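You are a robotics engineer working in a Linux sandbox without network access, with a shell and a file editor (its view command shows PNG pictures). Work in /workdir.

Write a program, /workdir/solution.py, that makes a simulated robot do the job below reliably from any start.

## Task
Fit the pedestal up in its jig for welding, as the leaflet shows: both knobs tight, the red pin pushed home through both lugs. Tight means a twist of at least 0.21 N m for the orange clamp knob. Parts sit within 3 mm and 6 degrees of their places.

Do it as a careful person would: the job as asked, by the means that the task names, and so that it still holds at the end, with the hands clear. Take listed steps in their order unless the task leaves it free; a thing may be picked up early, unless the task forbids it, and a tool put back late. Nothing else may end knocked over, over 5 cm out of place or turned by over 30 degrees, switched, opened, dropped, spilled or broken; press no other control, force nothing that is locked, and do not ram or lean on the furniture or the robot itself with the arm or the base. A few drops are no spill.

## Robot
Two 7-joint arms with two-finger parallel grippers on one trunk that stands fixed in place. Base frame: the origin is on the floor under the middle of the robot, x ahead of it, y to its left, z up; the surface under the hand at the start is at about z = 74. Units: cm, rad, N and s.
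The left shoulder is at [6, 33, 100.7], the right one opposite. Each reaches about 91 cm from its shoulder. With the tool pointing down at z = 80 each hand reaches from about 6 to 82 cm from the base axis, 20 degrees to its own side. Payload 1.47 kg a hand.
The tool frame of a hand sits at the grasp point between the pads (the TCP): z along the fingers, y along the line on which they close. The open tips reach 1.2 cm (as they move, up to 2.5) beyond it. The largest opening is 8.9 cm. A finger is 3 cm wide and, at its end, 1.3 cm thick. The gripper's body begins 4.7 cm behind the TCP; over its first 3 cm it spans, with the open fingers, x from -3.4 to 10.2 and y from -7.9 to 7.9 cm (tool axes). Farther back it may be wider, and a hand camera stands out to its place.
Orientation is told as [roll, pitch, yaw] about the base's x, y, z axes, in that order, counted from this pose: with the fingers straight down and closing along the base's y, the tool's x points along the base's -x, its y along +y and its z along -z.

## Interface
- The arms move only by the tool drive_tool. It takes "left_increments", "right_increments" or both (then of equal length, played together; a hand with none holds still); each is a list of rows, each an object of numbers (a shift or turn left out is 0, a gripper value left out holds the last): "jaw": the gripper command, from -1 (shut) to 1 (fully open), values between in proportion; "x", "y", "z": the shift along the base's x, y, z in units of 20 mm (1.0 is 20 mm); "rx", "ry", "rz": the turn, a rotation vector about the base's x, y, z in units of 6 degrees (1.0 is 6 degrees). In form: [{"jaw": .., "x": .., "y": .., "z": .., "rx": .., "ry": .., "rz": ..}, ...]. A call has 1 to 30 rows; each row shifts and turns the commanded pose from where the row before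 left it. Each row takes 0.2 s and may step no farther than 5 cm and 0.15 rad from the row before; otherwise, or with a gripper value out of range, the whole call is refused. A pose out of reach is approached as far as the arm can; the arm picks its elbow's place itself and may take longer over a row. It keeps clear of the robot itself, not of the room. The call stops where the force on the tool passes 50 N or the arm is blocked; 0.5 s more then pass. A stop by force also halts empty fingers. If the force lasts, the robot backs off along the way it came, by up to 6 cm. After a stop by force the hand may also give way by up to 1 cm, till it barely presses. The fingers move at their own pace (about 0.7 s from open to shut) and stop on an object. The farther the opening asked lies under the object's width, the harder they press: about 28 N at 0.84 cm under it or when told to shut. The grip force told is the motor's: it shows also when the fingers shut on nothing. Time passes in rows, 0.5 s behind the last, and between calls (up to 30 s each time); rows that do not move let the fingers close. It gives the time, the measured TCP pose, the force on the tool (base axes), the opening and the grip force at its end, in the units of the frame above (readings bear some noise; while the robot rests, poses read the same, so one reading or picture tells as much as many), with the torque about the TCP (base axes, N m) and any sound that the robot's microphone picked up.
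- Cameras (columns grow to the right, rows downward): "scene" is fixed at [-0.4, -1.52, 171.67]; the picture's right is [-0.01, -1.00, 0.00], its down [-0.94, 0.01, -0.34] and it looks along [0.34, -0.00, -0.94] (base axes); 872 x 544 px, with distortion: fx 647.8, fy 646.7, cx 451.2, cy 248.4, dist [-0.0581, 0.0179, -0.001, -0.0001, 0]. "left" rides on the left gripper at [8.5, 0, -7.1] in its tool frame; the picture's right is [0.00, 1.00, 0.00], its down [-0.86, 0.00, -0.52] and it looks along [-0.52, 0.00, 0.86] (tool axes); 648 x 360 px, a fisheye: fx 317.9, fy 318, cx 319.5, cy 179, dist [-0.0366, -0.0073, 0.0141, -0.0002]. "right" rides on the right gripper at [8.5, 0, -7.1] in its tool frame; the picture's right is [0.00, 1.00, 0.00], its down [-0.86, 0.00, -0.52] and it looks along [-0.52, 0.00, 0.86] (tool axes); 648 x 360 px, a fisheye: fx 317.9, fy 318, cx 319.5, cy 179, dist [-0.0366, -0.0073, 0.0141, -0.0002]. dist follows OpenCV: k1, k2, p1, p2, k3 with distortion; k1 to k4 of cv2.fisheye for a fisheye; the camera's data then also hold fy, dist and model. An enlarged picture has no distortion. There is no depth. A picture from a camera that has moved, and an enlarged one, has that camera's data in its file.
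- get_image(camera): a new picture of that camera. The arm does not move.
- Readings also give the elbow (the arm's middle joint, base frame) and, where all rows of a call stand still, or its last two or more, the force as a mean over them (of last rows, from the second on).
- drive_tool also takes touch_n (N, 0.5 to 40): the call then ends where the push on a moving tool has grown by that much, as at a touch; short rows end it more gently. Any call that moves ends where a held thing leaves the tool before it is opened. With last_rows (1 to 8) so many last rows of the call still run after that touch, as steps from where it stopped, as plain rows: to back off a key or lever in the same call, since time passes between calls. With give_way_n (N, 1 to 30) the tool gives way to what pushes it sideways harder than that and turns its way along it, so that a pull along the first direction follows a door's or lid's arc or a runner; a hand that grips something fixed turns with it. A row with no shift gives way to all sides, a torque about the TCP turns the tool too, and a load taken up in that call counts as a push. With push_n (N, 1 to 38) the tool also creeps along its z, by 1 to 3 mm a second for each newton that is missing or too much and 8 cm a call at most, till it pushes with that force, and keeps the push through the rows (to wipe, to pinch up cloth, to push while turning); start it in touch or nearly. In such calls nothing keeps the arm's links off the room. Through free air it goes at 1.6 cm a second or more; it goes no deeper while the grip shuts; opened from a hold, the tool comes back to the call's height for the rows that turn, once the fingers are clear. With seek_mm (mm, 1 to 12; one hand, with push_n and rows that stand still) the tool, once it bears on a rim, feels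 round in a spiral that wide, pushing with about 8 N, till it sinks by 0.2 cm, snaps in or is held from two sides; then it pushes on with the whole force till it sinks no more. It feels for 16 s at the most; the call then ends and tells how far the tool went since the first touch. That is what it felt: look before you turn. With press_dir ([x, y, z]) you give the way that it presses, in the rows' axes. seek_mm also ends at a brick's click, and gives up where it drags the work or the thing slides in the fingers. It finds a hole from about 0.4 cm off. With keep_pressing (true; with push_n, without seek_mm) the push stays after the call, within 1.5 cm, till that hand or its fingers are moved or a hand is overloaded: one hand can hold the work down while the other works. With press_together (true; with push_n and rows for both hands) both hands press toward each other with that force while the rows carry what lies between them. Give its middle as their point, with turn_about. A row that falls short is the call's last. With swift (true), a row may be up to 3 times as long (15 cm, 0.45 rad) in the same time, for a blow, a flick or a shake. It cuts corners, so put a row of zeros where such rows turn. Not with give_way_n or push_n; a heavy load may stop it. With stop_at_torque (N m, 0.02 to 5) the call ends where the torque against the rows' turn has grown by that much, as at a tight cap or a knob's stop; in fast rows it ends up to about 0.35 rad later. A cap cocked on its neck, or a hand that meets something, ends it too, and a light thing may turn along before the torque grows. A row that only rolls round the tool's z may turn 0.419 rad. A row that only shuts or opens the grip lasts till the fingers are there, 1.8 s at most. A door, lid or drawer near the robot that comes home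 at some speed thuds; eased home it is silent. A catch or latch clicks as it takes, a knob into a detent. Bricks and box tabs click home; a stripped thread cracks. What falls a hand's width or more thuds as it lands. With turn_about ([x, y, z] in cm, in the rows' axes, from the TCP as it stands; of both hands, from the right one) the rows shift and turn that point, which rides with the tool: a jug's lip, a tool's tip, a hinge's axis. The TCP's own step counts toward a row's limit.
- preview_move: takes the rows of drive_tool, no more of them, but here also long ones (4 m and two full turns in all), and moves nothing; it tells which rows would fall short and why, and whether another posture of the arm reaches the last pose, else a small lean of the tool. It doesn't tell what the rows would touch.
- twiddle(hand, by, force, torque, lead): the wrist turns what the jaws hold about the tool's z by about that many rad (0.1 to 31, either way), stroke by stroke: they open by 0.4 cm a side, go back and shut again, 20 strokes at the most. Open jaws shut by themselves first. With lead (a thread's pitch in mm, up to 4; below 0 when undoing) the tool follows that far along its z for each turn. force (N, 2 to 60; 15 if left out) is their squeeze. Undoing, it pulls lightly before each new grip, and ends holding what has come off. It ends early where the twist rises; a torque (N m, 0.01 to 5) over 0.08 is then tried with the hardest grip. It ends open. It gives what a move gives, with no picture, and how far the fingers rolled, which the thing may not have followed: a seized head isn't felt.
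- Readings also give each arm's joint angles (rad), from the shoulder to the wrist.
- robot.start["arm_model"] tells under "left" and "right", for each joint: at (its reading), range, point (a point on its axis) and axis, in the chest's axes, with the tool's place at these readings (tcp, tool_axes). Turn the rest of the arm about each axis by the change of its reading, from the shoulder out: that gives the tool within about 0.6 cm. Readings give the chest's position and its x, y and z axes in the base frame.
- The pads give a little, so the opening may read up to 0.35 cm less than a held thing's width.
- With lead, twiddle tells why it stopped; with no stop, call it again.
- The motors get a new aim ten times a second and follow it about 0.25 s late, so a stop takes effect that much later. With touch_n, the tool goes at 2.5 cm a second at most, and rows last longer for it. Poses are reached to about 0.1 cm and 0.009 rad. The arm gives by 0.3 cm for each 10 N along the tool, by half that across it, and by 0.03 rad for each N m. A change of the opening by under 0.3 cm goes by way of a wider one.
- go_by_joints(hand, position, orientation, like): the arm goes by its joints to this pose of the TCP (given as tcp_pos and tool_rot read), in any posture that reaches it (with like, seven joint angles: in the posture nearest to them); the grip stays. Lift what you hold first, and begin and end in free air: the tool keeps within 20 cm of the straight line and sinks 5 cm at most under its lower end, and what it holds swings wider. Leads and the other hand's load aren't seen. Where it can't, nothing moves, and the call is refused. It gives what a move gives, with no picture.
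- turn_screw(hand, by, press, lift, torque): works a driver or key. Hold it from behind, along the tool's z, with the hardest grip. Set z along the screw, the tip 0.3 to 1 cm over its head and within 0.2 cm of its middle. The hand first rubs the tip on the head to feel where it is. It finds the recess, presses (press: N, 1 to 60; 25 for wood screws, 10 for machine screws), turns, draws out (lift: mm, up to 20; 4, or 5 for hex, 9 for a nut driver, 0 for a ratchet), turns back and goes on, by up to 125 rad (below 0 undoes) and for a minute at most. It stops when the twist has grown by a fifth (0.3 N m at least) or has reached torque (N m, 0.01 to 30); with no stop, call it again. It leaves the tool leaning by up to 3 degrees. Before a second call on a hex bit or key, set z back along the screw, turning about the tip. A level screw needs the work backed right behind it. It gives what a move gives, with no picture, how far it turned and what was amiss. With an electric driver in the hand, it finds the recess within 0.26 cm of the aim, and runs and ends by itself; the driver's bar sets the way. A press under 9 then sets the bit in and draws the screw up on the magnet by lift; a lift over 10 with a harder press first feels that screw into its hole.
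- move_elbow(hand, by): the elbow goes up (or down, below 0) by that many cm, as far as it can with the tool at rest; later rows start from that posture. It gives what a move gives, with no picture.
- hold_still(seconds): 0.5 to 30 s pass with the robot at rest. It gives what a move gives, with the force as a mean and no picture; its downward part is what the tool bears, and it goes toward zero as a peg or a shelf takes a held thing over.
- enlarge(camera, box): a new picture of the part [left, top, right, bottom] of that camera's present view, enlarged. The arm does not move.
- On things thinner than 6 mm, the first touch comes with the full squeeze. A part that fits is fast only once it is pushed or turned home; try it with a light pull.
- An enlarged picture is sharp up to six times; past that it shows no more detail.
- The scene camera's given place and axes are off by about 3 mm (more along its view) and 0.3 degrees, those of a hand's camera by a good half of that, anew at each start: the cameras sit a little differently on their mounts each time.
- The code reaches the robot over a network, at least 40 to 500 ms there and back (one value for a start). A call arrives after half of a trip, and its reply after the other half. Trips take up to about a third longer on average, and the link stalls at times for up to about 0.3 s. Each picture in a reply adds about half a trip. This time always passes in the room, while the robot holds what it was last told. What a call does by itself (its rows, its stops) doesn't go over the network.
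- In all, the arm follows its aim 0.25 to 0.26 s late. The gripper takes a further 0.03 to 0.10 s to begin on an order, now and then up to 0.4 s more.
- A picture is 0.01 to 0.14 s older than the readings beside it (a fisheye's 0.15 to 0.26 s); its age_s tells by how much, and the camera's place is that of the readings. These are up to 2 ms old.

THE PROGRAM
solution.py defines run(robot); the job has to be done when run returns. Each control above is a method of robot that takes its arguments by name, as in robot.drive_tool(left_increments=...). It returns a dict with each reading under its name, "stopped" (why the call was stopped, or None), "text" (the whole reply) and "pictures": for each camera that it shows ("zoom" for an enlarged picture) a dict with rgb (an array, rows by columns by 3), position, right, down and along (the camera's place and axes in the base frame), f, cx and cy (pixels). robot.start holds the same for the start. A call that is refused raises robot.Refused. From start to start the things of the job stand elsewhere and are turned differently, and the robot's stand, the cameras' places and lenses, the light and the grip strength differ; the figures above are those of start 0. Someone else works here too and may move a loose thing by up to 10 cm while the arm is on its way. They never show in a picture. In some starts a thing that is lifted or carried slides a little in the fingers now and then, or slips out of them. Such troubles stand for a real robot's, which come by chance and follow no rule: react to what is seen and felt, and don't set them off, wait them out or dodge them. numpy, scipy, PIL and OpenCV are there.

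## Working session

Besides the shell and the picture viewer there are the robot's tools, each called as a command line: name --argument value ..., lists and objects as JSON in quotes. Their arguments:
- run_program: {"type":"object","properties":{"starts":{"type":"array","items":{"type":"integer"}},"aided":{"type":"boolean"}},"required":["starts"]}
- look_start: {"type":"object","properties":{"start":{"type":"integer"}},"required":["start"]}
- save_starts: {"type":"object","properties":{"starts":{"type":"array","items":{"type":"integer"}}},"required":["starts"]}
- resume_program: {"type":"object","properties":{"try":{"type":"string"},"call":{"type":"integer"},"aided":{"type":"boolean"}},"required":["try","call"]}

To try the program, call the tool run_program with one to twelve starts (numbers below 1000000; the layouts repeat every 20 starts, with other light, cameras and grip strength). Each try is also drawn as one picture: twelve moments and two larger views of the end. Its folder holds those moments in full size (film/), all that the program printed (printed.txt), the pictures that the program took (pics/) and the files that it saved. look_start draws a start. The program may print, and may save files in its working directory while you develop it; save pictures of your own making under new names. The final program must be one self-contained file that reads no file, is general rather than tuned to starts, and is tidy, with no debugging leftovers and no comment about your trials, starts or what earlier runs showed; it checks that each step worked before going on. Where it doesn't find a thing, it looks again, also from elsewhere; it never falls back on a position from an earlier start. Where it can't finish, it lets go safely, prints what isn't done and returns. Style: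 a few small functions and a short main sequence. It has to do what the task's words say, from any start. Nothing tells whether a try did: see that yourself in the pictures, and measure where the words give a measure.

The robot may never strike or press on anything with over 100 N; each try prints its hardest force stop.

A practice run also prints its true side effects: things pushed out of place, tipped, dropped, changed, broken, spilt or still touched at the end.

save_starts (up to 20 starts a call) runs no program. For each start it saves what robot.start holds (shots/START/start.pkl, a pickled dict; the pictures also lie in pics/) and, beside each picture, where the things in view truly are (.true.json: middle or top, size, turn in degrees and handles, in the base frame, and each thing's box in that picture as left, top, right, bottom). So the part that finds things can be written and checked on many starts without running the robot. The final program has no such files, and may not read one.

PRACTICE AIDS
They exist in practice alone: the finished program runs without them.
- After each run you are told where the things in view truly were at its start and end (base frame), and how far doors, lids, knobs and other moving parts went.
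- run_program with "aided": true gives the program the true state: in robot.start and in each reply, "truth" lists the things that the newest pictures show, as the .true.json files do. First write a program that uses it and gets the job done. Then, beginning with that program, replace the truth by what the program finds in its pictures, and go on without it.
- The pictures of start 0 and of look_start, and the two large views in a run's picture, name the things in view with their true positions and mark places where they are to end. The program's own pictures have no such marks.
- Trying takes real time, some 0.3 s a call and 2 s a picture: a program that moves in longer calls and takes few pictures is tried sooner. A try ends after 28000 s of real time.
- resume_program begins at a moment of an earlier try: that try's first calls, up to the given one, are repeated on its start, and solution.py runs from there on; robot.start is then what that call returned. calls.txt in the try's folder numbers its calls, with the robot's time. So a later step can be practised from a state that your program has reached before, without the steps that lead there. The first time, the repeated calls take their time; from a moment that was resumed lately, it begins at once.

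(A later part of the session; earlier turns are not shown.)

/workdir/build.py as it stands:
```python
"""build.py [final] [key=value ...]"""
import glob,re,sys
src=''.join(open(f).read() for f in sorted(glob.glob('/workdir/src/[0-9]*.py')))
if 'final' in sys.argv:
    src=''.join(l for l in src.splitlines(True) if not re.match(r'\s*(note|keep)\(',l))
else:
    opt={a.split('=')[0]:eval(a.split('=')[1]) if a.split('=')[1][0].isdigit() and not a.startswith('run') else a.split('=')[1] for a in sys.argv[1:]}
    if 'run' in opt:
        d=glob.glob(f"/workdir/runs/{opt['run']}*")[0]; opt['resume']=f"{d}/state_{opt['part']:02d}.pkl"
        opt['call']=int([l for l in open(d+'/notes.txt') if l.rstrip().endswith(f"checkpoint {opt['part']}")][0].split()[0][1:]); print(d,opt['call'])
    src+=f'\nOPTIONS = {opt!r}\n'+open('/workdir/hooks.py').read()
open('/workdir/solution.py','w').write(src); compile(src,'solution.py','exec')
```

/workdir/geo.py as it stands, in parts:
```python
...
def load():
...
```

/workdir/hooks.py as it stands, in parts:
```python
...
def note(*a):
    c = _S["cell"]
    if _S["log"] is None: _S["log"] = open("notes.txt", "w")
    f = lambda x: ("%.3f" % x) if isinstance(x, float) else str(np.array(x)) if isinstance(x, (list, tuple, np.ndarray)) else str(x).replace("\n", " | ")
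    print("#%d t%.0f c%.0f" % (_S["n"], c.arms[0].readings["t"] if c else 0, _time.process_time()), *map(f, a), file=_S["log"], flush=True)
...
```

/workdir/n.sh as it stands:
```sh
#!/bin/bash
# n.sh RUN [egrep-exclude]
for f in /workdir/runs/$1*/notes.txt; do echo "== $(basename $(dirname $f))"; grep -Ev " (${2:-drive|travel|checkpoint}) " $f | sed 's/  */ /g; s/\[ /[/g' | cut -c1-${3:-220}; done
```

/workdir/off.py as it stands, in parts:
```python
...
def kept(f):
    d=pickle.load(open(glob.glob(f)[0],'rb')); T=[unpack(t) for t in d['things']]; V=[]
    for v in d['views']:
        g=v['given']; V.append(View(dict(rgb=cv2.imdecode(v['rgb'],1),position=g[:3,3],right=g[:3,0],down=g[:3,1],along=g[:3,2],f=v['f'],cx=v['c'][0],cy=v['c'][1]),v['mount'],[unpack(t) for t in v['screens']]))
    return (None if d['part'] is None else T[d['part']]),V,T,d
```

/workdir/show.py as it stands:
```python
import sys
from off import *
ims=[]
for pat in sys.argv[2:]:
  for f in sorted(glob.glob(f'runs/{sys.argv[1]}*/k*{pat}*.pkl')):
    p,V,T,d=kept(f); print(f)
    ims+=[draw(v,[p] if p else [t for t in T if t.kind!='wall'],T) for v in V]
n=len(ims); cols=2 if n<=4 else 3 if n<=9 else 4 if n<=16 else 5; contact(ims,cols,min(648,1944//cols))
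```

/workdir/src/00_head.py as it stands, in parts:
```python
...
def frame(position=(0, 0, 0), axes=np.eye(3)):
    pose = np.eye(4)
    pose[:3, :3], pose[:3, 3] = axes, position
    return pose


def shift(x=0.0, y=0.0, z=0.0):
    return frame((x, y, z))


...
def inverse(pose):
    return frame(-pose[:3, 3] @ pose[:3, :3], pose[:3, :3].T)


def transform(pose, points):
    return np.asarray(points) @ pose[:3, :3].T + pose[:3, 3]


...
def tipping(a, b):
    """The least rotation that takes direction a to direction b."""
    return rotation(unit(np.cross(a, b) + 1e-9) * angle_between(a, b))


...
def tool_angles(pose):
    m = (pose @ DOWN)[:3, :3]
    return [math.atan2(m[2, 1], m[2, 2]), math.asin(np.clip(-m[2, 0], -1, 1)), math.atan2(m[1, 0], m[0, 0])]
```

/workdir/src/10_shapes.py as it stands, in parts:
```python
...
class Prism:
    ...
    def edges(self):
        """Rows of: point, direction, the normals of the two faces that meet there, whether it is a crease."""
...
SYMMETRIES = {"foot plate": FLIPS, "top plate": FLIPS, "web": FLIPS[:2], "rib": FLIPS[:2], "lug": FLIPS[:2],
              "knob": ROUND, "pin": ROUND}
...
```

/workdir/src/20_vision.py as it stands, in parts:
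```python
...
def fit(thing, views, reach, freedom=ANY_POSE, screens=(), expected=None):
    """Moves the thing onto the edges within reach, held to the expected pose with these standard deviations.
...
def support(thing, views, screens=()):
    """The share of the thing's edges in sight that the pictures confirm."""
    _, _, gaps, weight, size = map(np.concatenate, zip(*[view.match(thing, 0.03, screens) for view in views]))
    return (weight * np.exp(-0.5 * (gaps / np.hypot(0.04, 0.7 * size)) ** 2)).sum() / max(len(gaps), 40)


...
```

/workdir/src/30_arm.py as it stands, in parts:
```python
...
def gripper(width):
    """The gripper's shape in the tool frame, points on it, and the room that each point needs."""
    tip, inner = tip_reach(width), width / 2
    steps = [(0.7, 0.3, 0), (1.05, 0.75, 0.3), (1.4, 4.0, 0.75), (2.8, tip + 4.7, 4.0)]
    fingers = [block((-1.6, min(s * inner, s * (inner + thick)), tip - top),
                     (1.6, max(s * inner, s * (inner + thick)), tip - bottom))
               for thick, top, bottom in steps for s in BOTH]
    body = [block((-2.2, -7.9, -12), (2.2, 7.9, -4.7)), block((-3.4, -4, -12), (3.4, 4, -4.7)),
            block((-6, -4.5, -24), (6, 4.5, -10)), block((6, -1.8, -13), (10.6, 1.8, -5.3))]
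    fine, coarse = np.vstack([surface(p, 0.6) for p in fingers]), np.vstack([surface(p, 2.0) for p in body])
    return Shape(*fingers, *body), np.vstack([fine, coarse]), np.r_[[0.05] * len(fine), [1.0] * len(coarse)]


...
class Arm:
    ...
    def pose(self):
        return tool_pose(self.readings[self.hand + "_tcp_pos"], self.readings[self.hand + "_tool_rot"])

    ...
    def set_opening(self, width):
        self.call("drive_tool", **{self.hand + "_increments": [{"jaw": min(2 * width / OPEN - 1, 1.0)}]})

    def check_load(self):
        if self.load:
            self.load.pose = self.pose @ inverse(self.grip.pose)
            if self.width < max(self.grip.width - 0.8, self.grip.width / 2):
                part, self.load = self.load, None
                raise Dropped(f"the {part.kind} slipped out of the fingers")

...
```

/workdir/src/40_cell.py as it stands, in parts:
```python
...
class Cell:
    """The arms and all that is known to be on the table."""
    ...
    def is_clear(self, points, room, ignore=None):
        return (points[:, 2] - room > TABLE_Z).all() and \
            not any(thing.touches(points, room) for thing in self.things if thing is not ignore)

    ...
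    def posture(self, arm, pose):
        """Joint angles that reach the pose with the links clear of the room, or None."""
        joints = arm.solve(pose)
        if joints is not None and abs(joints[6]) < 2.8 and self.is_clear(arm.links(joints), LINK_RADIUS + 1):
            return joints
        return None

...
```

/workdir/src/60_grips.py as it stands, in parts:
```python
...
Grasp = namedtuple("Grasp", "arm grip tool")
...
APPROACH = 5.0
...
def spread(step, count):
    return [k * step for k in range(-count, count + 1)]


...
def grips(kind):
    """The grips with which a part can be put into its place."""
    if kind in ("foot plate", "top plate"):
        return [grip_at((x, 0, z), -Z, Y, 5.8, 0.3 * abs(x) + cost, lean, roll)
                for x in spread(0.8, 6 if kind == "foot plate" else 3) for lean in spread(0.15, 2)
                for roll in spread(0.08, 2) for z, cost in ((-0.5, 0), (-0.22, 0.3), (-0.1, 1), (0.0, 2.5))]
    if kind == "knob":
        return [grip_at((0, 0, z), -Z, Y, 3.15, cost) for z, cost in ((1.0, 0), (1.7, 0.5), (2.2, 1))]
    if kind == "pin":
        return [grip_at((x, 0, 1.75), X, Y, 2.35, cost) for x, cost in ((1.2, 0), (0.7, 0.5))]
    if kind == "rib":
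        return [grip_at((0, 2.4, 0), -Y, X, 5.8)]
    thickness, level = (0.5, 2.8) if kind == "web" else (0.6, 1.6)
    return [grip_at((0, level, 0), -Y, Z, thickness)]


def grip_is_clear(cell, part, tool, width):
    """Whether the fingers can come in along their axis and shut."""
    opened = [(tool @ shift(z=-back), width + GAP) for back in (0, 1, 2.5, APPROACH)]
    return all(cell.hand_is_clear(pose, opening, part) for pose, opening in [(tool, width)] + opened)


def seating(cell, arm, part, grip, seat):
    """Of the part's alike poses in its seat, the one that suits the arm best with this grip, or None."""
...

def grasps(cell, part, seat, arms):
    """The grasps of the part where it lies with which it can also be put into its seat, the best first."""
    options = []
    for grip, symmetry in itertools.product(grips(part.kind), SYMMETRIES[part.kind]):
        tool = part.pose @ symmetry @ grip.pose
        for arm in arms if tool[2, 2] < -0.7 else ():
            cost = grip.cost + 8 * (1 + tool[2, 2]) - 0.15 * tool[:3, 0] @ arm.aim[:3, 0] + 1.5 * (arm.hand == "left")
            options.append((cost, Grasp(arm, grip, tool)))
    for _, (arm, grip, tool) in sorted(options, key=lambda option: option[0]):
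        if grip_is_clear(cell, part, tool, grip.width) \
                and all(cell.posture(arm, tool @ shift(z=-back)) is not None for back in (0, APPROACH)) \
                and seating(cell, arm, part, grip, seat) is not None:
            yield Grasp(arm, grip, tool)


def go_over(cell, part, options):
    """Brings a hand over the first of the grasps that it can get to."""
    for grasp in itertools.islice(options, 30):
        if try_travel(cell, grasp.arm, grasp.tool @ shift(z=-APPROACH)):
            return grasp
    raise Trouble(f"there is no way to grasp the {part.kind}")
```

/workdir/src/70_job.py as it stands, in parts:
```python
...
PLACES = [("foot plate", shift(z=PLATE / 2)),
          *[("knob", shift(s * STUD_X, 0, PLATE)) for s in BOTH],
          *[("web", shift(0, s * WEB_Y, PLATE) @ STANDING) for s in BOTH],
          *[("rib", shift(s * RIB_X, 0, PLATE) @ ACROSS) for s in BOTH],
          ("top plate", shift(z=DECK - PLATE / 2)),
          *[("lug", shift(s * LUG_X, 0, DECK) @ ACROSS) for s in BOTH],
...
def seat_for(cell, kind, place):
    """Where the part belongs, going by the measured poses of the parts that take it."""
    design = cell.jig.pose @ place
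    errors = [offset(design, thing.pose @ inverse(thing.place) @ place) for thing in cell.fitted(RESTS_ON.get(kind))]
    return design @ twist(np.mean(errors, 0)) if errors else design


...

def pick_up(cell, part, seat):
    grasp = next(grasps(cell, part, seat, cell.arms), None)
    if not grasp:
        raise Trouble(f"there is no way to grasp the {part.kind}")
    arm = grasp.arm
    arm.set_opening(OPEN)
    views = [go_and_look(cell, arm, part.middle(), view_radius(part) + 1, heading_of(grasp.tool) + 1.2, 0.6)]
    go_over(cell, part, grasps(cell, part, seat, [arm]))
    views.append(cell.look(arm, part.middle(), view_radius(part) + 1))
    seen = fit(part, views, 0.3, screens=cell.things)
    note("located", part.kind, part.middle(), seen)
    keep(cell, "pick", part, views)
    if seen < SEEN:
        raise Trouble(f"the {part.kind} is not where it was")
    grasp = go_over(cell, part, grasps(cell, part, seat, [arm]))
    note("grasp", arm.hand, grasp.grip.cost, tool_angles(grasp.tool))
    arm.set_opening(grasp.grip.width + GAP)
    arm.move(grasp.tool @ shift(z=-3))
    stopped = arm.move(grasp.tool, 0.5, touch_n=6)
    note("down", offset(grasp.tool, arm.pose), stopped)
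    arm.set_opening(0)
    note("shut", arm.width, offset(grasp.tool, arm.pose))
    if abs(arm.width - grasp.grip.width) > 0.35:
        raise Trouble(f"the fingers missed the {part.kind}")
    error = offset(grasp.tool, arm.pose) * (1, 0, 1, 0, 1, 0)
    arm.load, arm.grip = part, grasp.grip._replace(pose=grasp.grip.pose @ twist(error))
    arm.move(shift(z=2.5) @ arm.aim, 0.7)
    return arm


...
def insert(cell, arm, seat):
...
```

```bash
cd /workdir && ./n.sh 013 "drive|travel|checkpoint|preview" 1100 | sed 's/| left_tcp.*chest axes[^|]*|//'
```

```text
== 013_start2
#107 t206 c5 located knob [21.968 -22.592 75.281] 0.813
#109 t208 c5 grasp left 0.000 [-0.003 0.027 -0.5 ]
#112 t212 c5 down [-0.035 -0.117 0.019 0.001 0.001 0.003] None
#113 t214 c5 shut 3.070 [-0.035 -0.117 0.009 0.002 0.001 0.001]
#122 t229 c7 in hand knob [-0.037 -0.01 0.169 0.014 0.019 -0. ] 0.792
#125 t234 c7 inserted [0.062 -0.025 0.871] stopped in row 9 (left hand): [0.2 0.2 0.6] [-0.08 -0.03 0. ]
#128 t238 c7 inserted [0.052 -0.025 0.871] stopped in row 7 (left hand): [1.4 1.2 0.3] [0. -0.06 0.03]
#129 t303 c7 twiddle t: 303.0  fingers rolled: 18.85 | strokes: 7
#130 t365 c7 twiddle t: 364.7  fingers rolled: 15.708 | strokes: 6
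#131 t397 c7 twiddle t: 397.3  fingers rolled: 3.211 | strokes: 4 | stopped: the twist at the wrist rose to the torque asked for
#138 t404 c8 placed knob [-0.038 -0.014 -0.034 0.007 0.016 -0. ] [-0.038 -0.014 -0.034 0.007 0.016 -0. ] 0.722
#147 t415 c9 located knob [31.252 -42.05 75.463] 0.841
#149 t417 c9 grasp right 0.000 [-0.014 0.047 2.362]
#152 t421 c9 down [-0.014 0.032 0.039 0.002 0.002 -0. ] None
#153 t422 c9 shut 3.090 [-0.027 0.003 0.019 0.002 0.002 -0.001]
#167 t448 c11 in hand knob [-0.058 0.002 0.021 0.01 -0.015 -0. ] 0.774
#170 t453 c11 inserted [0.001 -0.107 0.912] stopped in row 6 (right hand): [0. 0.3 0.8] [-0.03 -0.05 -0.04]
#173 t457 c11 inserted [-0.009 -0.117 0.912] stopped in row 6 (right hand): [0. -0.5 -0.4] [0.01 0.04 -0.02]
#174 t520 c11 twiddle t: 520.5  fingers rolled: 18.5 | strokes: 7
#175 t583 c11 twiddle t: 583.1  fingers rolled: 15.533 | strokes: 6
#176 t617 c11 twiddle t: 617.0  fingers rolled: 3.63 | strokes: 4 | stopped: the twist at the wrist rose to the torque asked for
#183 t624 c11 placed knob [-0.05 -0.032 0.016 0.002 -0. -0. ] [-0.05 -0.032 0.016 0.002 -0. -0. ] 0.644
#192 t635 c12 located web [52.43 -3.987 77.311] 0.785
#194 t638 c13 grasp right 0.000 [-0.004 0. -1.569]
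#197 t642 c13 down [0.018 -0.001 -0.009 0.001 0.003 -0.002] None
#198 t643 c13 shut 0.480 [-0.002 0.009 -0.009 -0. 0.003 0. ]
#205 t650 c13 in hand web [-0.046 0.025 0.033 -0.006 0.005 -0.014] 0.818
#208 t654 c13 inserted [0.001 -0.047 0.032] None [-0.3 -0.1 2.1] [-0.23 0.01 -0.02]
#215 t661 c14 placed web [-0.057 0.042 -0.042 -0.014 -0.008 -0.01 ] [-0.087 0.06 0.028 0.003 -0.006 -0.002] 0.739
#224 t672 c15 located web [52.451 8.03 77.36 ] 0.773
#226 t675 c15 grasp right 0.000 [-0. 0.001 -1.568]
#229 t679 c15 down [-0.096 -0.002 -0.05 0.001 0.005 0.001] None
#230 t680 c15 shut 0.460 [-0.106 0.018 -0.05 -0. 0.005 0.001]
#237 t689 c16 in hand web [-0.038 -0.029 0.033 -0.01 0.007 -0.01 ] 0.815
#240 t693 c16 inserted [0.001 -0.033 0.002] None [-0.2 -0.2 1.5] [-0.13 0.04 -0.03]
#247 t700 c17 placed web [0.009 0.019 -0.064 -0.007 0. -0.003] [-0.027 0.084 0.006 0.009 0.002 0.005] 0.715
#256 t711 c18 located rib [52.478 -18.441 76.912] 0.803
#258 t714 c18 grasp right 0.000 [-0.009 -0.017 -1.573]
#261 t718 c18 down [-0.083 -0.117 0.064 0.001 -0. 0. ] None
#262 t720 c18 shut 5.780 [-0.094 -0.077 0.014 0.001 -0.001 0.002]
#269 t727 c19 in hand rib [0.01 -0.096 -0.003 0.009 -0.004 0.004] 0.711
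#272 t735 c19 inserted [0.005 0.059 -0.043] stopped in row 22 (right hand) [-0.5 0.2 0.2] [0.05 -0.03 0. ]
#279 t741 c20 placed rib [0.005 -0.004 0.042 0.012 0. 0.005] [-0.006 0.059 -0.009 0.01 -0.001 0.011] 0.720
#288 t753 c21 located rib [52.467 -13.454 76.847] 0.820
#290 t755 c21 grasp right 0.000 [-0.02 -0.007 -1.577]
#293 t759 c21 down [0.13 0.052 0.025 -0.001 -0.003 -0.001] None
#294 t760 c21 shut 5.800 [0.11 0.072 -0.005 -0.001 -0.003 -0.003]
#301 t768 c22 in hand rib [0.005 -0.061 0.011 0.001 -0.012 0.005] 0.751
#304 t776 c22 inserted [-0.001 0.021 -0.078] None [0.5 -0.7 3.3] [-0.05 0.12 -0.04]
#311 t783 c23 placed rib [-0.021 -0.071 0.005 -0. -0.002 0.004] [-0.044 0.002 -0.046 -0.002 -0.004 0.01 ] 0.750
#325 t806 c26 located top plate [27.132 -6.807 74.234] 0.829
#325 t806 c26 EXC Traceback (most recent call last): | File "solution.py", line 1025, in run | _run(robot); note("END") | ~~~~^^^^^^^ | File "solution.py", line 946, in run | fit_part(cell, kind, place) | ~~~~~~~~^^^^^^^^^^^^^^^^^^^ | File "solution.py", line 1023, in _fp | return _fit_part(cell, *a) | File "solution.py", line 924, in fit_part | arm = pick_up(cell, part, seat) | File "solution.py", line 867, in pick_up | grasp = go_over(cell, part, grasps(cell, part, seat, [arm])) | File "solution.py", line 815, in go_over | raise Trouble(f"there is no way to grasp the {part.kind}") | <run_path>.Trouble: there is no way to grasp the top plate | 
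```

```bash
cd /workdir && python3 - <<'E'
s=open('src/60_grips.py').read()
s=s.replace('''for x in spread(0.8, 6 if kind == "foot plate" else 3) for lean in spread(0.15, 2)
                for roll in spread(0.08, 2) for''','''for x in spread(1.0, 5 if kind == "foot plate" else 3) for lean in spread(0.2, 1)
                for roll in spread(0.1, 1) for''')
a=s.index('def grasps('); b=s.index('def go_over')
s=s[:a]+'''def grasps(cell, part, seat, arms):
    """The grasps of the part where it lies with which it can also be put into its seat, the best first."""
    options = []
    for grip, symmetry, aside in itertools.product(grips(part.kind), SYMMETRIES[part.kind], spread(0.27, 1)):
        tool = part.pose @ symmetry @ grip.pose @ shift(y=aside)
        for arm in arms if tool[2, 2] < -0.7 else ():
            awkward = 8 * (1 + tool[2, 2]) - 0.15 * tool[:3, 0] @ arm.aim[:3, 0] + 1.5 * (arm.hand == "left")
            options.append((grip.cost + 3 * abs(aside) + awkward, Grasp(arm, grip, tool)))
    for _, (arm, grip, tool) in sorted(options, key=lambda option: option[0]):
        if grip_is_clear(cell, part, tool, grip.width) \\
                and all(cell.posture(arm, tool @ shift(z=-back)) is not None for back in (0, APPROACH)) \\
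                and seating(cell, arm, part, grip, seat) is not None:
            yield Grasp(arm, grip, tool)


'''+s[b:]
s=s.replace("for pose, opening in [(tool, width)] + opened","for pose, opening in opened + [(tool, width)]")
open('src/60_grips.py','w').write(s)
s=open('src/30_arm.py').read()
s=s.replace("steps = [(0.7, 0.3, 0), (1.05, 0.75, 0.3), (1.4, 4.0, 0.75),","steps = [(0.7, 0.3, 0), (1.05, 0.75, 0.3), (1.35, 4.0, 0.75),")
open('src/30_arm.py','w').write(s)
s=open('src/70_job.py').read()
s=s.replace('''def pick_up(''','''def set_down(cell, part, views):
    """Fits the part once more at the height at which it rests on what lies under it."""
    points = part.points()
    for rise in np.arange(-0.5, 0.6, 0.03):
        if cell.is_clear(points + rise * Z, -0.03, part):
            part.pose = shift(z=rise) @ part.pose
            note("rise", rise)
            break
    upward = np.abs(part.pose[2, :3])
    return fit(part, views, 0.15, np.r_[np.where(upward > 0.8, 0.02, 1), 0.1, 0.1, 0.1], cell.things)


def pick_up(''')
s=s.replace('''    seen = fit(part, views, 0.3, screens=cell.things)
''','''    fit(part, views, 0.3, screens=cell.things)
    seen = set_down(cell, part, views)
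''')
open('src/70_job.py','w').write(s)
E
python3 build.py run=013 part=7
```

```text
/workdir/runs/013_start2 311
```

resume_program --try "013_start2" --call 224

```text
start 2: the program ran to its end; ended at 704 s after 20 calls; force stops 1, the hardest at 50 N; side effects: none; picture: runs/014_start2/film.png
truly, at the start (base frame, cm): long foot plate middle [39.6, 5.6, 75.3], turned -15.0 degrees; short top plate middle [27.2, -6.8, 74.3], turned -86.0 degrees; long web middle [52.5, 8.0, 77.5], turned -90.0 degrees; cross rib middle [52.5, -13.5, 76.9], turned -90.0 degrees; eye lug middle [52.5, -24.0, 76.8], turned -90.0 degrees; long web middle [52.5, -4.0, 77.5], turned -90.0 degrees; cross rib middle [52.5, -18.5, 76.9], turned -90.0 degrees; eye lug middle [52.5, -29.0, 76.8], turned -90.0 degrees; red gauge pin middle [40.4, -37.0, 76.4], turned 0.0 degrees; orange clamp knob middle [21.9, -22.6, 75.6], turned 101.0 degrees; orange clamp knob middle [31.4, -42.1, 75.6], turned 156.0 degrees; pedestal leaflet middle [71.3, -8.3, 87.3], turned -93.0 degrees
truly, at the end (base frame, cm): long foot plate middle [37.0, -13.0, 76.7], turned 90.0 degrees; short top plate middle [28.6, -6.6, 74.3], turned -90.0 degrees; long web middle [52.5, 8.0, 77.5], turned -90.0 degrees; cross rib middle [52.5, -13.5, 76.9], turned -90.0 degrees; eye lug middle [52.5, -24.0, 76.8], turned -90.0 degrees; long web middle [38.4, -13.0, 79.5], turned -90.0 degrees; cross rib middle [52.5, -18.5, 76.9], turned -90.0 degrees; eye lug middle [52.5, -29.0, 76.8], turned -90.0 degrees; red gauge pin middle [40.4, -37.0, 76.4], turned 0.0 degrees; orange clamp knob middle [37.0, -21.0, 78.6], turned -129.0 degrees; orange clamp knob middle [37.0, -5.0,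 78.6], turned -137.0 degrees; pedestal leaflet middle [71.3, -8.3, 87.3], turned -93.0 degrees
le "solution.py", line 1036, in _fp
    return _fit_part(cell, *a)
  File "solution.py", line 937, in fit_part
    arm = pick_up(cell, part, seat)
  File "solution.py", line 889, in pick_up
    raise Trouble(f"the fingers missed the {part.kind}")
<run_path>.Trouble: the fingers missed the top plate
```

```bash
cd /workdir && ./n.sh 014 "checkpoint|preview|EXC" 200; python3 show.py 014 pick
```

```text
== 014_start2
#316 t684 c2 drive left 37 [-0.019 0.019 0.046 -0. -0.001 -0. ] None
#316 t684 c2 travel left [42. 36. 120.] 37 [-0.066 -0.295 -0.012 1.667 -0.003 1.772 -0.08 ] None
#319 t688 c2 drive right 14 [-0.011 -0.057 0.016 -0.003 -0.002 0.001] None
#319 t688 c2 travel right [21.819 -5.071 89.653] 14 [0.672 -0.482 0.438 2.686 0.127 0.878 -1.843] None
#323 t694 c2 drive right 14 [-0.031 0.017 -0.01 -0. -0.002 -0.002] None
#323 t694 c2 travel right [26.77 -3.964 81.436] 14 [0.398 -0.106 0.548 2.648 0.169 0.585 -0.833] None
#325 t695 c3 rise 0.130
#325 t695 c4 located top plate [27.125 -6.733 74.351] 0.778
#327 t699 c5 drive right 3 [0.007 -0.041 0.002 0. 0.003 -0.001] None
#327 t699 c5 travel right [26.884 -3.896 81.564] 3 [0.4 -0.117 0.56 2.656 0.141 0.565 -0.806] None
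#327 t699 c5 grasp right 3.400 [0.005 0.021 -1.498]
#329 t701 c5 drive right 1 [-0.051 0.022 -0.044 0. 0.003 -0.001] None
#330 t703 c5 drive right 7 [-0.025 -0.034 0.016 -0. -0.004 0. ] None
#330 t703 c5 down [-0.039 -0.053 0.024 -0. -0.005 0. ] None
#331 t704 c5 shut 0.020 [0.277 -0.088 -0.54 0.002 -0.007 0.001]
runs/014_start2/k001_pick_top.pkl
```

View /workdir/my/m.png

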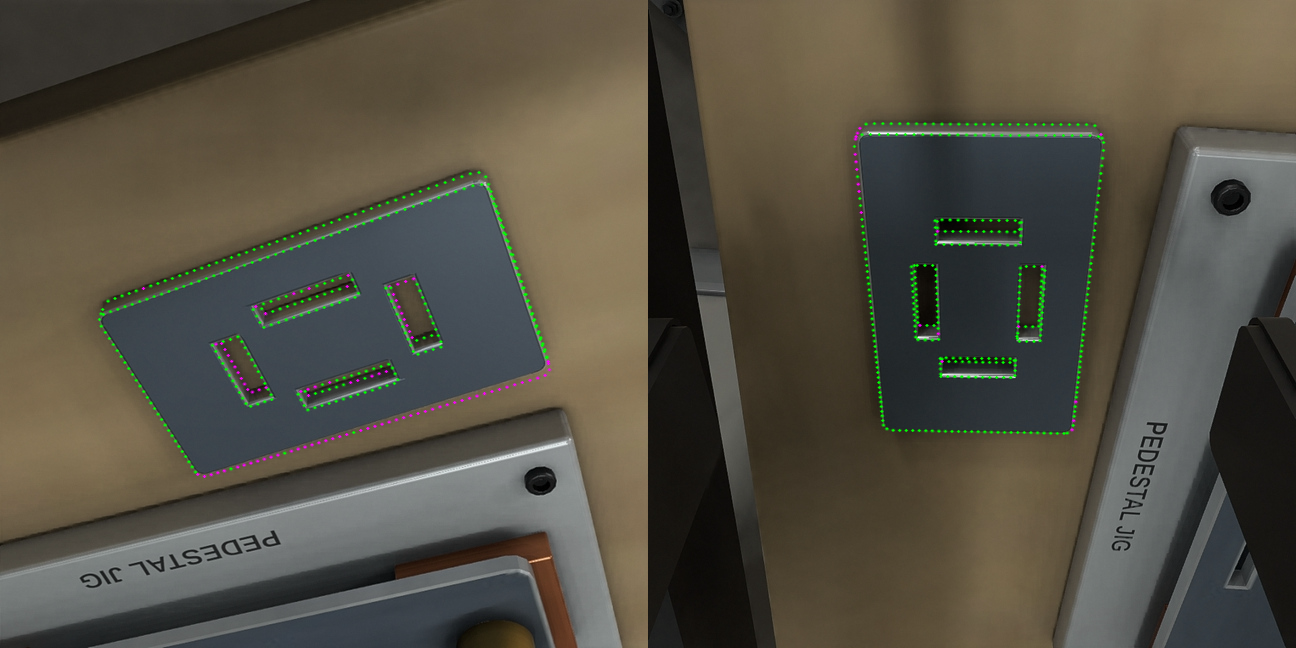

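```bash
cd /workdir && python3 - <<'E'
s=open('src/60_grips.py').read()
s=s.replace("((-0.5, 0), (-0.22, 0.3), (-0.1, 1), (0.0, 2.5))","((-0.55, 0), (-0.35, 0.2), (-0.23, 0.4), (-0.1, 1.8))")
open('src/60_grips.py','w').write(s)
s=open('src/70_job.py').read()
a=s.index('def set_down'); b=s.index('def pick_up')
s=s[:a]+'''def fit_at_rest(cell, part, views, reach):
    """Fits a loose part. One that lies about level is set level on what is under it. Returns its support."""
    seen = fit(part, views, reach, screens=cell.things)
    upward = part.pose[2, :3]
    vertical = np.abs(upward) == np.abs(upward).max()
    middle = frame(part.middle())
    level = middle @ frame(axes=tipping(part.pose[:3, :3] @ (upward * vertical), Z)) @ inverse(middle) @ part.pose
    points = transform(level, part.shape.edges[:, :3])
    if np.abs(points - part.points())[:, 2].max() > 0.17:
        return seen
    rises = [rise for rise in np.arange(-0.6, 0.5, 0.02) if cell.is_clear(points + rise * Z, -0.12, part)]
    note("rise", rises[:1])
    if not rises or rises[0] == -0.6:
        return seen
    part.pose = shift(z=rises[0] + 0.11) @ level
    return fit(part, views, 0.15, np.r_[np.where(vertical, 0.01, 1), np.where(vertical, 0.2, 0.002)], cell.things)


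'''+s[b:]
s=s.replace('''    fit(part, views, 0.3, screens=cell.things)
    seen = set_down(cell, part, views)
''','''    seen = fit_at_rest(cell, part, views, 0.3)
''').replace("arm.set_opening(0)","arm.set_opening(max(grasp.grip.width - 1.0, 0))")
open('src/70_job.py','w').write(s)
s=open('src/30_arm.py').read()
s=s.replace("max(self.grip.width - 0.8, self.grip.width / 2)","max(self.grip.width - 0.6, self.grip.width / 2)")
open('src/30_arm.py','w').write(s)
E
cat >> off.py <<'E'
def fake_cell(T,start=2):
    class R: pass
    r=R(); r.start=pickle.load(open(f'/workdir/shots/{start}/start.pkl','rb')); c=Cell(r); c.things=T; c.jig=[t for t in T if t.kind=='jig'][0]; return c
E
python3 - <<'E'
import os,sys; os.chdir('/workdir'); sys.path.insert(0,'.')
from off import *
p,V,T,d=kept('runs/014*/k001*'); c=fake_cell(T); print(fit_at_rest(c,p,V,.3),p.pose)
t=time.time()
for g in itertools.islice(grasps(c,p,seat_for(c,'top plate',PLACES[7][1]),c.arms),5): print(g.arm.hand,g.grip.cost,g.tool[:3,3],tool_angles(g.tool),time.time()-t)
E
python3 build.py run=013 part=7
```

```text
0.7447398456567306 [[ 0.069  0.998  0.    27.141]
 [-0.998  0.069 -0.    -6.788]
 [-0.    -0.     1.    74.298]
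 [ 0.     0.     0.     1.   ]]
/workdir/runs/013_start2 311
```

```bash
cd /workdir && ls && wc -l src/*.py && cat src/00_head.py src/10_shapes.py
```

```text
__pycache__
build.py
dev.py
exp1.py
geo.py
hooks.py
kin.py
mont.py
my
n.sh
off.py
pics
rect.py
runs
sheet.py
shots
show.py
solution.py
src
start0
t1.py
t2.py
t3.py
t4.py
t5.py
t6.py
  105 src/00_head.py
  191 src/10_shapes.py
  132 src/20_vision.py
  170 src/30_arm.py
  122 src/40_cell.py
   18 src/50_search.py
   79 src/60_grips.py
  147 src/70_job.py
  964 total
"""Fits the pivot pedestal up in its jig. Lengths are in cm, angles in rad, poses are 4x4 matrices."""
import functools
import itertools
import math
from collections import namedtuple

import cv2
import numpy as np

cv2.setNumThreads(1)

HANDS = ("left", "right")
OTHER = {"left": "right", "right": "left"}
X, Y, Z = np.eye(3)
QUARTER = math.pi / 2
TABLE_Z = 74.0
CAMERA_SIZE = 4.0


class Trouble(Exception):
    """A step did not work."""


class Dropped(Trouble):
    """The part has left the fingers."""


# ---------------------------------------------------------------- poses

def rotation(vector):
    return cv2.Rodrigues(np.asarray(vector, float))[0]


def rotation_vector(matrix):
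    half = np.array([matrix[2, 1] - matrix[1, 2], matrix[0, 2] - matrix[2, 0], matrix[1, 0] - matrix[0, 1]]) / 2
    sine, cosine = np.linalg.norm(half), (np.trace(matrix) - 1) / 2
    if cosine < -0.99:
        return cv2.Rodrigues(np.ascontiguousarray(matrix))[0].ravel()
    return half * math.atan2(sine, cosine) / max(sine, 1e-12)


def frame(position=(0, 0, 0), axes=np.eye(3)):
    pose = np.eye(4)
    pose[:3, :3], pose[:3, 3] = axes, position
    return pose


def shift(x=0.0, y=0.0, z=0.0):
    return frame((x, y, z))


def turn(axis, angle):
    return frame(axes=rotation(np.asarray(axis) * angle))


def inverse(pose):
    return frame(-pose[:3, 3] @ pose[:3, :3], pose[:3, :3].T)


def transform(pose, points):
    return np.asarray(points) @ pose[:3, :3].T + pose[:3, 3]


def twist(step):
    """The pose for a shift and a rotation vector."""
    return frame(step[:3], rotation(step[3:]))


def offset(pose, other):
    """The shift and the rotation vector, in the axes of pose, that lead to other."""
    relative = inverse(pose) @ other
    return np.r_[relative[:3, 3], rotation_vector(relative[:3, :3])]


def mismatch(pose, other):
    """One figure for how far two poses are apart; 0.1 rad counts as 1 cm."""
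    return np.linalg.norm(offset(pose, other) * (1, 1, 1, 10, 10, 10))


def unit(vector):
    return vector / np.maximum(np.linalg.norm(vector, axis=-1, keepdims=True), 1e-9)


def angle_between(a, b):
    return math.acos(np.clip(unit(a) @ unit(b), -1, 1))


def tipping(a, b):
    """The least rotation that takes direction a to direction b."""
    return rotation(unit(np.cross(a, b) + 1e-9) * angle_between(a, b))


DOWN = turn(Y, math.pi)


def tool_pose(position, angles):
    roll, pitch, yaw = angles
    return frame(position) @ turn(Z, yaw) @ turn(Y, pitch) @ turn(X, roll) @ DOWN


def tool_angles(pose):
    m = (pose @ DOWN)[:3, :3]
    return [math.atan2(m[2, 1], m[2, 2]), math.asin(np.clip(-m[2, 0], -1, 1)), math.atan2(m[1, 0], m[0, 0])]


# ---------------------------------------------------------------- shapes

def rectangle(length, width, x=0.0, y=0.0, corner=0.0):
    signs = np.array([(1, 1), (-1, 1), (-1, -1), (1, -1)])
    centres = signs * (length / 2 - corner, width / 2 - corner) + (x, y)
    if not corner:
        return centres
    return np.vstack([arc(corner, k * QUARTER, (k + 1) * QUARTER, 5) + c for k, c in enumerate(centres)])


def arc(radius, begin, end, count):
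    angles = np.linspace(begin, end, count)
    return radius * np.c_[np.cos(angles), np.sin(angles)]


def circle(diameter, x=0.0, y=0.0):
    return arc(diameter / 2, 0, 2 * math.pi, 25)[:-1] + (x, y)


def mirrored(half):
    """A closed outline from its right half, given from the bottom to the top."""
    half = np.asarray(half, float)
    return np.vstack([half, half[::-1] * (-1, 1)])


class Prism:
    """An outline with holes, drawn out along z. Knows its edges and the distance to any point."""

    def __init__(self, outline, low, high, holes=(), rims=(True, True), spacing=0.25):
        self.loops = [np.asarray(outline, float)] + [np.asarray(hole, float)[::-1] for hole in holes]
        self.low = np.r_[self.loops[0].min(0), low]
        self.high = np.r_[self.loops[0].max(0), high]
        self.rims, self.spacing = rims, spacing
        self.field = None if len(outline) == 4 and not holes else self.distance_field()

    def distance_field(self, scale=40):
        size = np.ceil((self.high - self.low)[:2] * scale).astype(int) + 3
        mask = np.zeros(size[::-1], np.uint8)
        cv2.fillPoly(mask, [np.round((loop - self.low[:2]) * scale + 1).astype(np.int32) for loop in self.loops], 1)
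        outside, inside = (cv2.distanceTransform(m, cv2.DIST_L2, 3) for m in (1 - mask, mask))
        return (outside - inside + mask) / scale, scale

    def distance(self, points):
        beyond = np.maximum(self.low - points, points - self.high)
        if self.field is not None:
            field, scale = self.field
            nearest = np.clip(points[..., :2], self.low[:2], self.high[:2])
            cell = np.round((nearest - self.low[:2]) * scale + 1).astype(int)
            flat = field[cell[..., 1], cell[..., 0]] + np.linalg.norm(points[..., :2] - nearest, axis=-1)
            beyond = np.stack([flat, beyond[..., 2]], -1)
        return np.linalg.norm(np.maximum(beyond, 0), axis=-1) + np.minimum(beyond.max(-1), 0)

    def hides(self, points, eye):
        rays = eye - points - CAMERA_SIZE * unit(eye - points) + 1e-9
        a, b = (self.low - points) / rays, (self.high - points) / rays
        enter, leave = np.maximum(np.minimum(a, b).max(1), 0), np.minimum(np.maximum(a, b).min(1), 1)
        hidden = enter < leave
        along = enter[hidden, None] + (leave - enter)[hidden, None] * np.linspace(0.06, 0.94, 9)
        inside = self.distance(points[hidden, None] + rays[hidden, None] * along[..., None]) < -0.02
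        hidden[hidden] = inside.any(1)
        return hidden

    def edges(self):
        """Rows of: point, direction, the normals of the two faces that meet there, whether it is a crease."""
        rows = []
        for loop in self.loops:
            sides = np.c_[np.roll(loop, -1, 0) - loop, np.zeros(len(loop))]
            lengths = np.linalg.norm(sides, axis=1)
            normals, starts = np.cross(unit(sides), Z), np.cumsum(lengths) - lengths
            for s in np.arange(self.spacing / 2, lengths.sum(), self.spacing):
                k = np.searchsorted(starts, s) - 1
                point = loop[k] + sides[k, :2] * (s - starts[k]) / lengths[k]
                for used, z, face in zip(self.rims, (self.low[2], self.high[2]), (-Z, Z)):
                    if used:
                        rows.append(np.r_[point, z, unit(sides[k]), face, normals[k], 1])
            for k, point in enumerate(loop if self.rims[0] else ()):
                for z in np.arange(self.low[2] + self.spacing, self.high[2] - self.spacing / 2, self.spacing):
                    rows.append(np.r_[point, z, Z, normals[k - 1], normals[k], 0])
        return np.reshape(rows, (-1, 13))


def block(low, high):
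    (x0, y0, z0), (x1, y1, z1) = low, high
    return Prism(rectangle(x1 - x0, y1 - y0, (x0 + x1) / 2, (y0 + y1) / 2), z0, z1, rims=(False, False))


class Shape:
    def __init__(self, *prisms):
        self.prisms = prisms
        self.edges = np.vstack([prism.edges() for prism in prisms])
        self.low = np.min([prism.low for prism in prisms], 0)
        self.high = np.max([prism.high for prism in prisms], 0)
        self.middle = (self.low + self.high) / 2
        self.radius = np.linalg.norm(self.high - self.low) / 2


def sheet(outline, thickness, holes=()):
    return Shape(Prism(outline, -thickness / 2, thickness / 2, holes, spacing=0.2))


def slab(length, width, top, x=0.0, y=0.0, bottom=0.0):
    return Prism(rectangle(length, width, x, y), bottom, top, rims=TOP_RIM)


def bolt(x, y, level):
    return Prism(circle(0.84, x, y), level, level + 0.18, rims=TOP_RIM)


BOTH = (-1, 1)
TOP_RIM = (False, True)
STUD_X, WEB_Y, RIB_X, LUG_X = 8.0, 1.4, 3.42, 2.3
PLATE, WEB_HEIGHT, TAB, EYE_HEIGHT, STUD_HEIGHT, PIN_LENGTH = 0.6, 5.0, 0.55, 2.5, 2.3, 6.6
PAD_Z, BASE_Z, PITCH_MM = 2.36, 0.4, 1.5
STANDING = turn(X, QUARTER)
ACROSS = turn(Z, QUARTER) @ STANDING

# Sheets lie in their xy plane, with y up once they stand. The knob's and the pin's z points to the head.
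SHAPES = {
    "foot plate": sheet(rectangle(19.13, 5.74, corner=0.45), PLATE,
                        [rectangle(4.05, 0.63, y=s * WEB_Y) for s in BOTH] + [circle(1.12, s * STUD_X) for s in BOTH]),
    "top plate": sheet(rectangle(9.93, 5.74, corner=0.25), PLATE,
                       [rectangle(2.55, 0.63, y=s * WEB_Y) for s in BOTH]
                       + [rectangle(0.73, 2.12, x=s * LUG_X) for s in BOTH]),
    "web": sheet(mirrored([(1.81, -TAB), (1.96, -0.4), (1.96, 0), (4.8, 0), (4.8, 5), (3.9, 5), (3.75, 4.85),
                           (3.75, 2.45), (3.09, 2.45), (3.09, 4.85), (2.94, 5), (1.2, 5), (1.2, 5.4), (1.05, 5.55)]), 0.5),
    "rib": sheet(mirrored([(0.92, 0), (1.07, 0.15), (1.07, 2.55), (1.73, 2.55), (1.73, 0.15), (1.88, 0),
                           (2.9, 0), (2.9, 5)]), 0.5),
    "lug": sheet(mirrored(np.vstack([[(0.85, -TAB), (1, -0.4), (1, 0), (2.2, 0), (2.2, 0.7)],
                                     arc(1.8, 0.25, 1.44, 6) + (0, EYE_HEIGHT)])), 0.6, [circle(1.8, y=EYE_HEIGHT)]),
    "knob": Shape(Prism(circle(2.0), 0, 1.6, spacing=0.15), Prism(circle(3.16), 1.6, 3.2, spacing=0.15)),
    "pin": Shape(Prism(circle(1.6), -6.2, 0, spacing=0.15), Prism(circle(1.2), -PIN_LENGTH, -6.2, spacing=0.15),
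                 Prism(circle(2.36), 0, 2.2, spacing=0.15)),
    "jig": Shape(slab(22.87, 10.86, -1.03, bottom=-PAD_Z),
                 *[Prism(rectangle(4.37, 4.8, s * STUD_X), -1.03, 0, rims=TOP_RIM, spacing=0.15) for s in BOTH],
                 *[Prism(circle(0.82, s * STUD_X), 0, STUD_HEIGHT - 0.04, rims=TOP_RIM, spacing=0.15) for s in BOTH],
                 *[bolt(s * 10.4, t * 4.4, -1.03) for s in BOTH for t in BOTH]),
    "tray": Shape(slab(17, 15, BASE_Z), *[slab(0.8, 14.4, 1.4, s * 3.9) for s in BOTH],
                  *[bolt(s * 7.7, 0, BASE_Z) for s in BOTH]),
    "rack": Shape(slab(46.5, 7.2, BASE_Z), *[bolt(s * 22.45, s * 2.75, BASE_Z) for s in BOTH],
                  *[slab(9.2, 0.5, 1.7, x, s * 0.58) for x in (4.65, 16.65) for s in BOTH],
                  *[slab(0.5, length, 1.7, x + s * 0.6) for s in BOTH
                    for x, length in ((-4.85, 5.8), (-9.85, 5.8), (-15.35, 4.4), (-20.35, 4.4))]),
    "pin rest": Shape(slab(7.5, 3.9, BASE_Z), *[slab(0.8, 2.6, 2.4, x) for x in (-2.8, 1.7)]),
    "leaflet": Shape(Prism([(0, 0), (18.5, 0), (18.5, 26.5)], -21, 21, spacing=0.5)),
}


ROUND = [turn(Z, k * math.pi / 12) for k in range(24)]
FLIPS = [np.eye(4), turn(Y, math.pi), turn(Z, math.pi), turn(X, math.pi)]
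SYMMETRIES = {"foot plate": FLIPS, "top plate": FLIPS, "web": FLIPS[:2], "rib": FLIPS[:2], "lug": FLIPS[:2],
              "knob": ROUND, "pin": ROUND}


class Thing:
    """A shape at a pose. place is its pose in the jig's frame by design, once it has been fitted."""

    def __init__(self, kind, pose, shape=None):
        self.kind, self.pose, self.shape = kind, pose, shape or SHAPES[kind]
        self.place = None

    def middle(self):
        return transform(self.pose, self.shape.middle)

    def touches(self, points, room=0.0):
        """Whether any of the points is nearer than its room."""
        local, room = transform(inverse(self.pose), points), np.broadcast_to(room, len(points))
        near = np.maximum(self.shape.low - local, local - self.shape.high).max(1) < room
        return near.any() and any((prism.distance(local[near]) < room[near]).any() for prism in self.shape.prisms)

    def points(self):
        return transform(self.pose, self.shape.edges[:, :3])

    def hides(self, points, eye):
        back = inverse(self.pose)
        points, eye = transform(back, points), transform(back, eye)
        return np.any([prism.hides(points, eye) for prism in self.shape.prisms], 0)

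    def outline(self, eye, screens=()):
        """The points and directions of the edges that show from eye."""
        edges = self.shape.edges
        rays = transform(inverse(self.pose), eye) - edges[:, :3]
        first, second = ((rays * edges[:, k:k + 3]).sum(1) > 0 for k in (6, 9))
        edges = edges[np.where(edges[:, 12] > 0, first | second, first != second)]
        points = transform(self.pose, edges[:, :3])
        shown = ~self.hides(points, eye)
        for thing in screens:
            if thing is not self:
                shown[shown] = ~thing.hides(points[shown], eye)
        return points[shown], edges[shown, 3:6] @ self.pose[:3, :3].T
```

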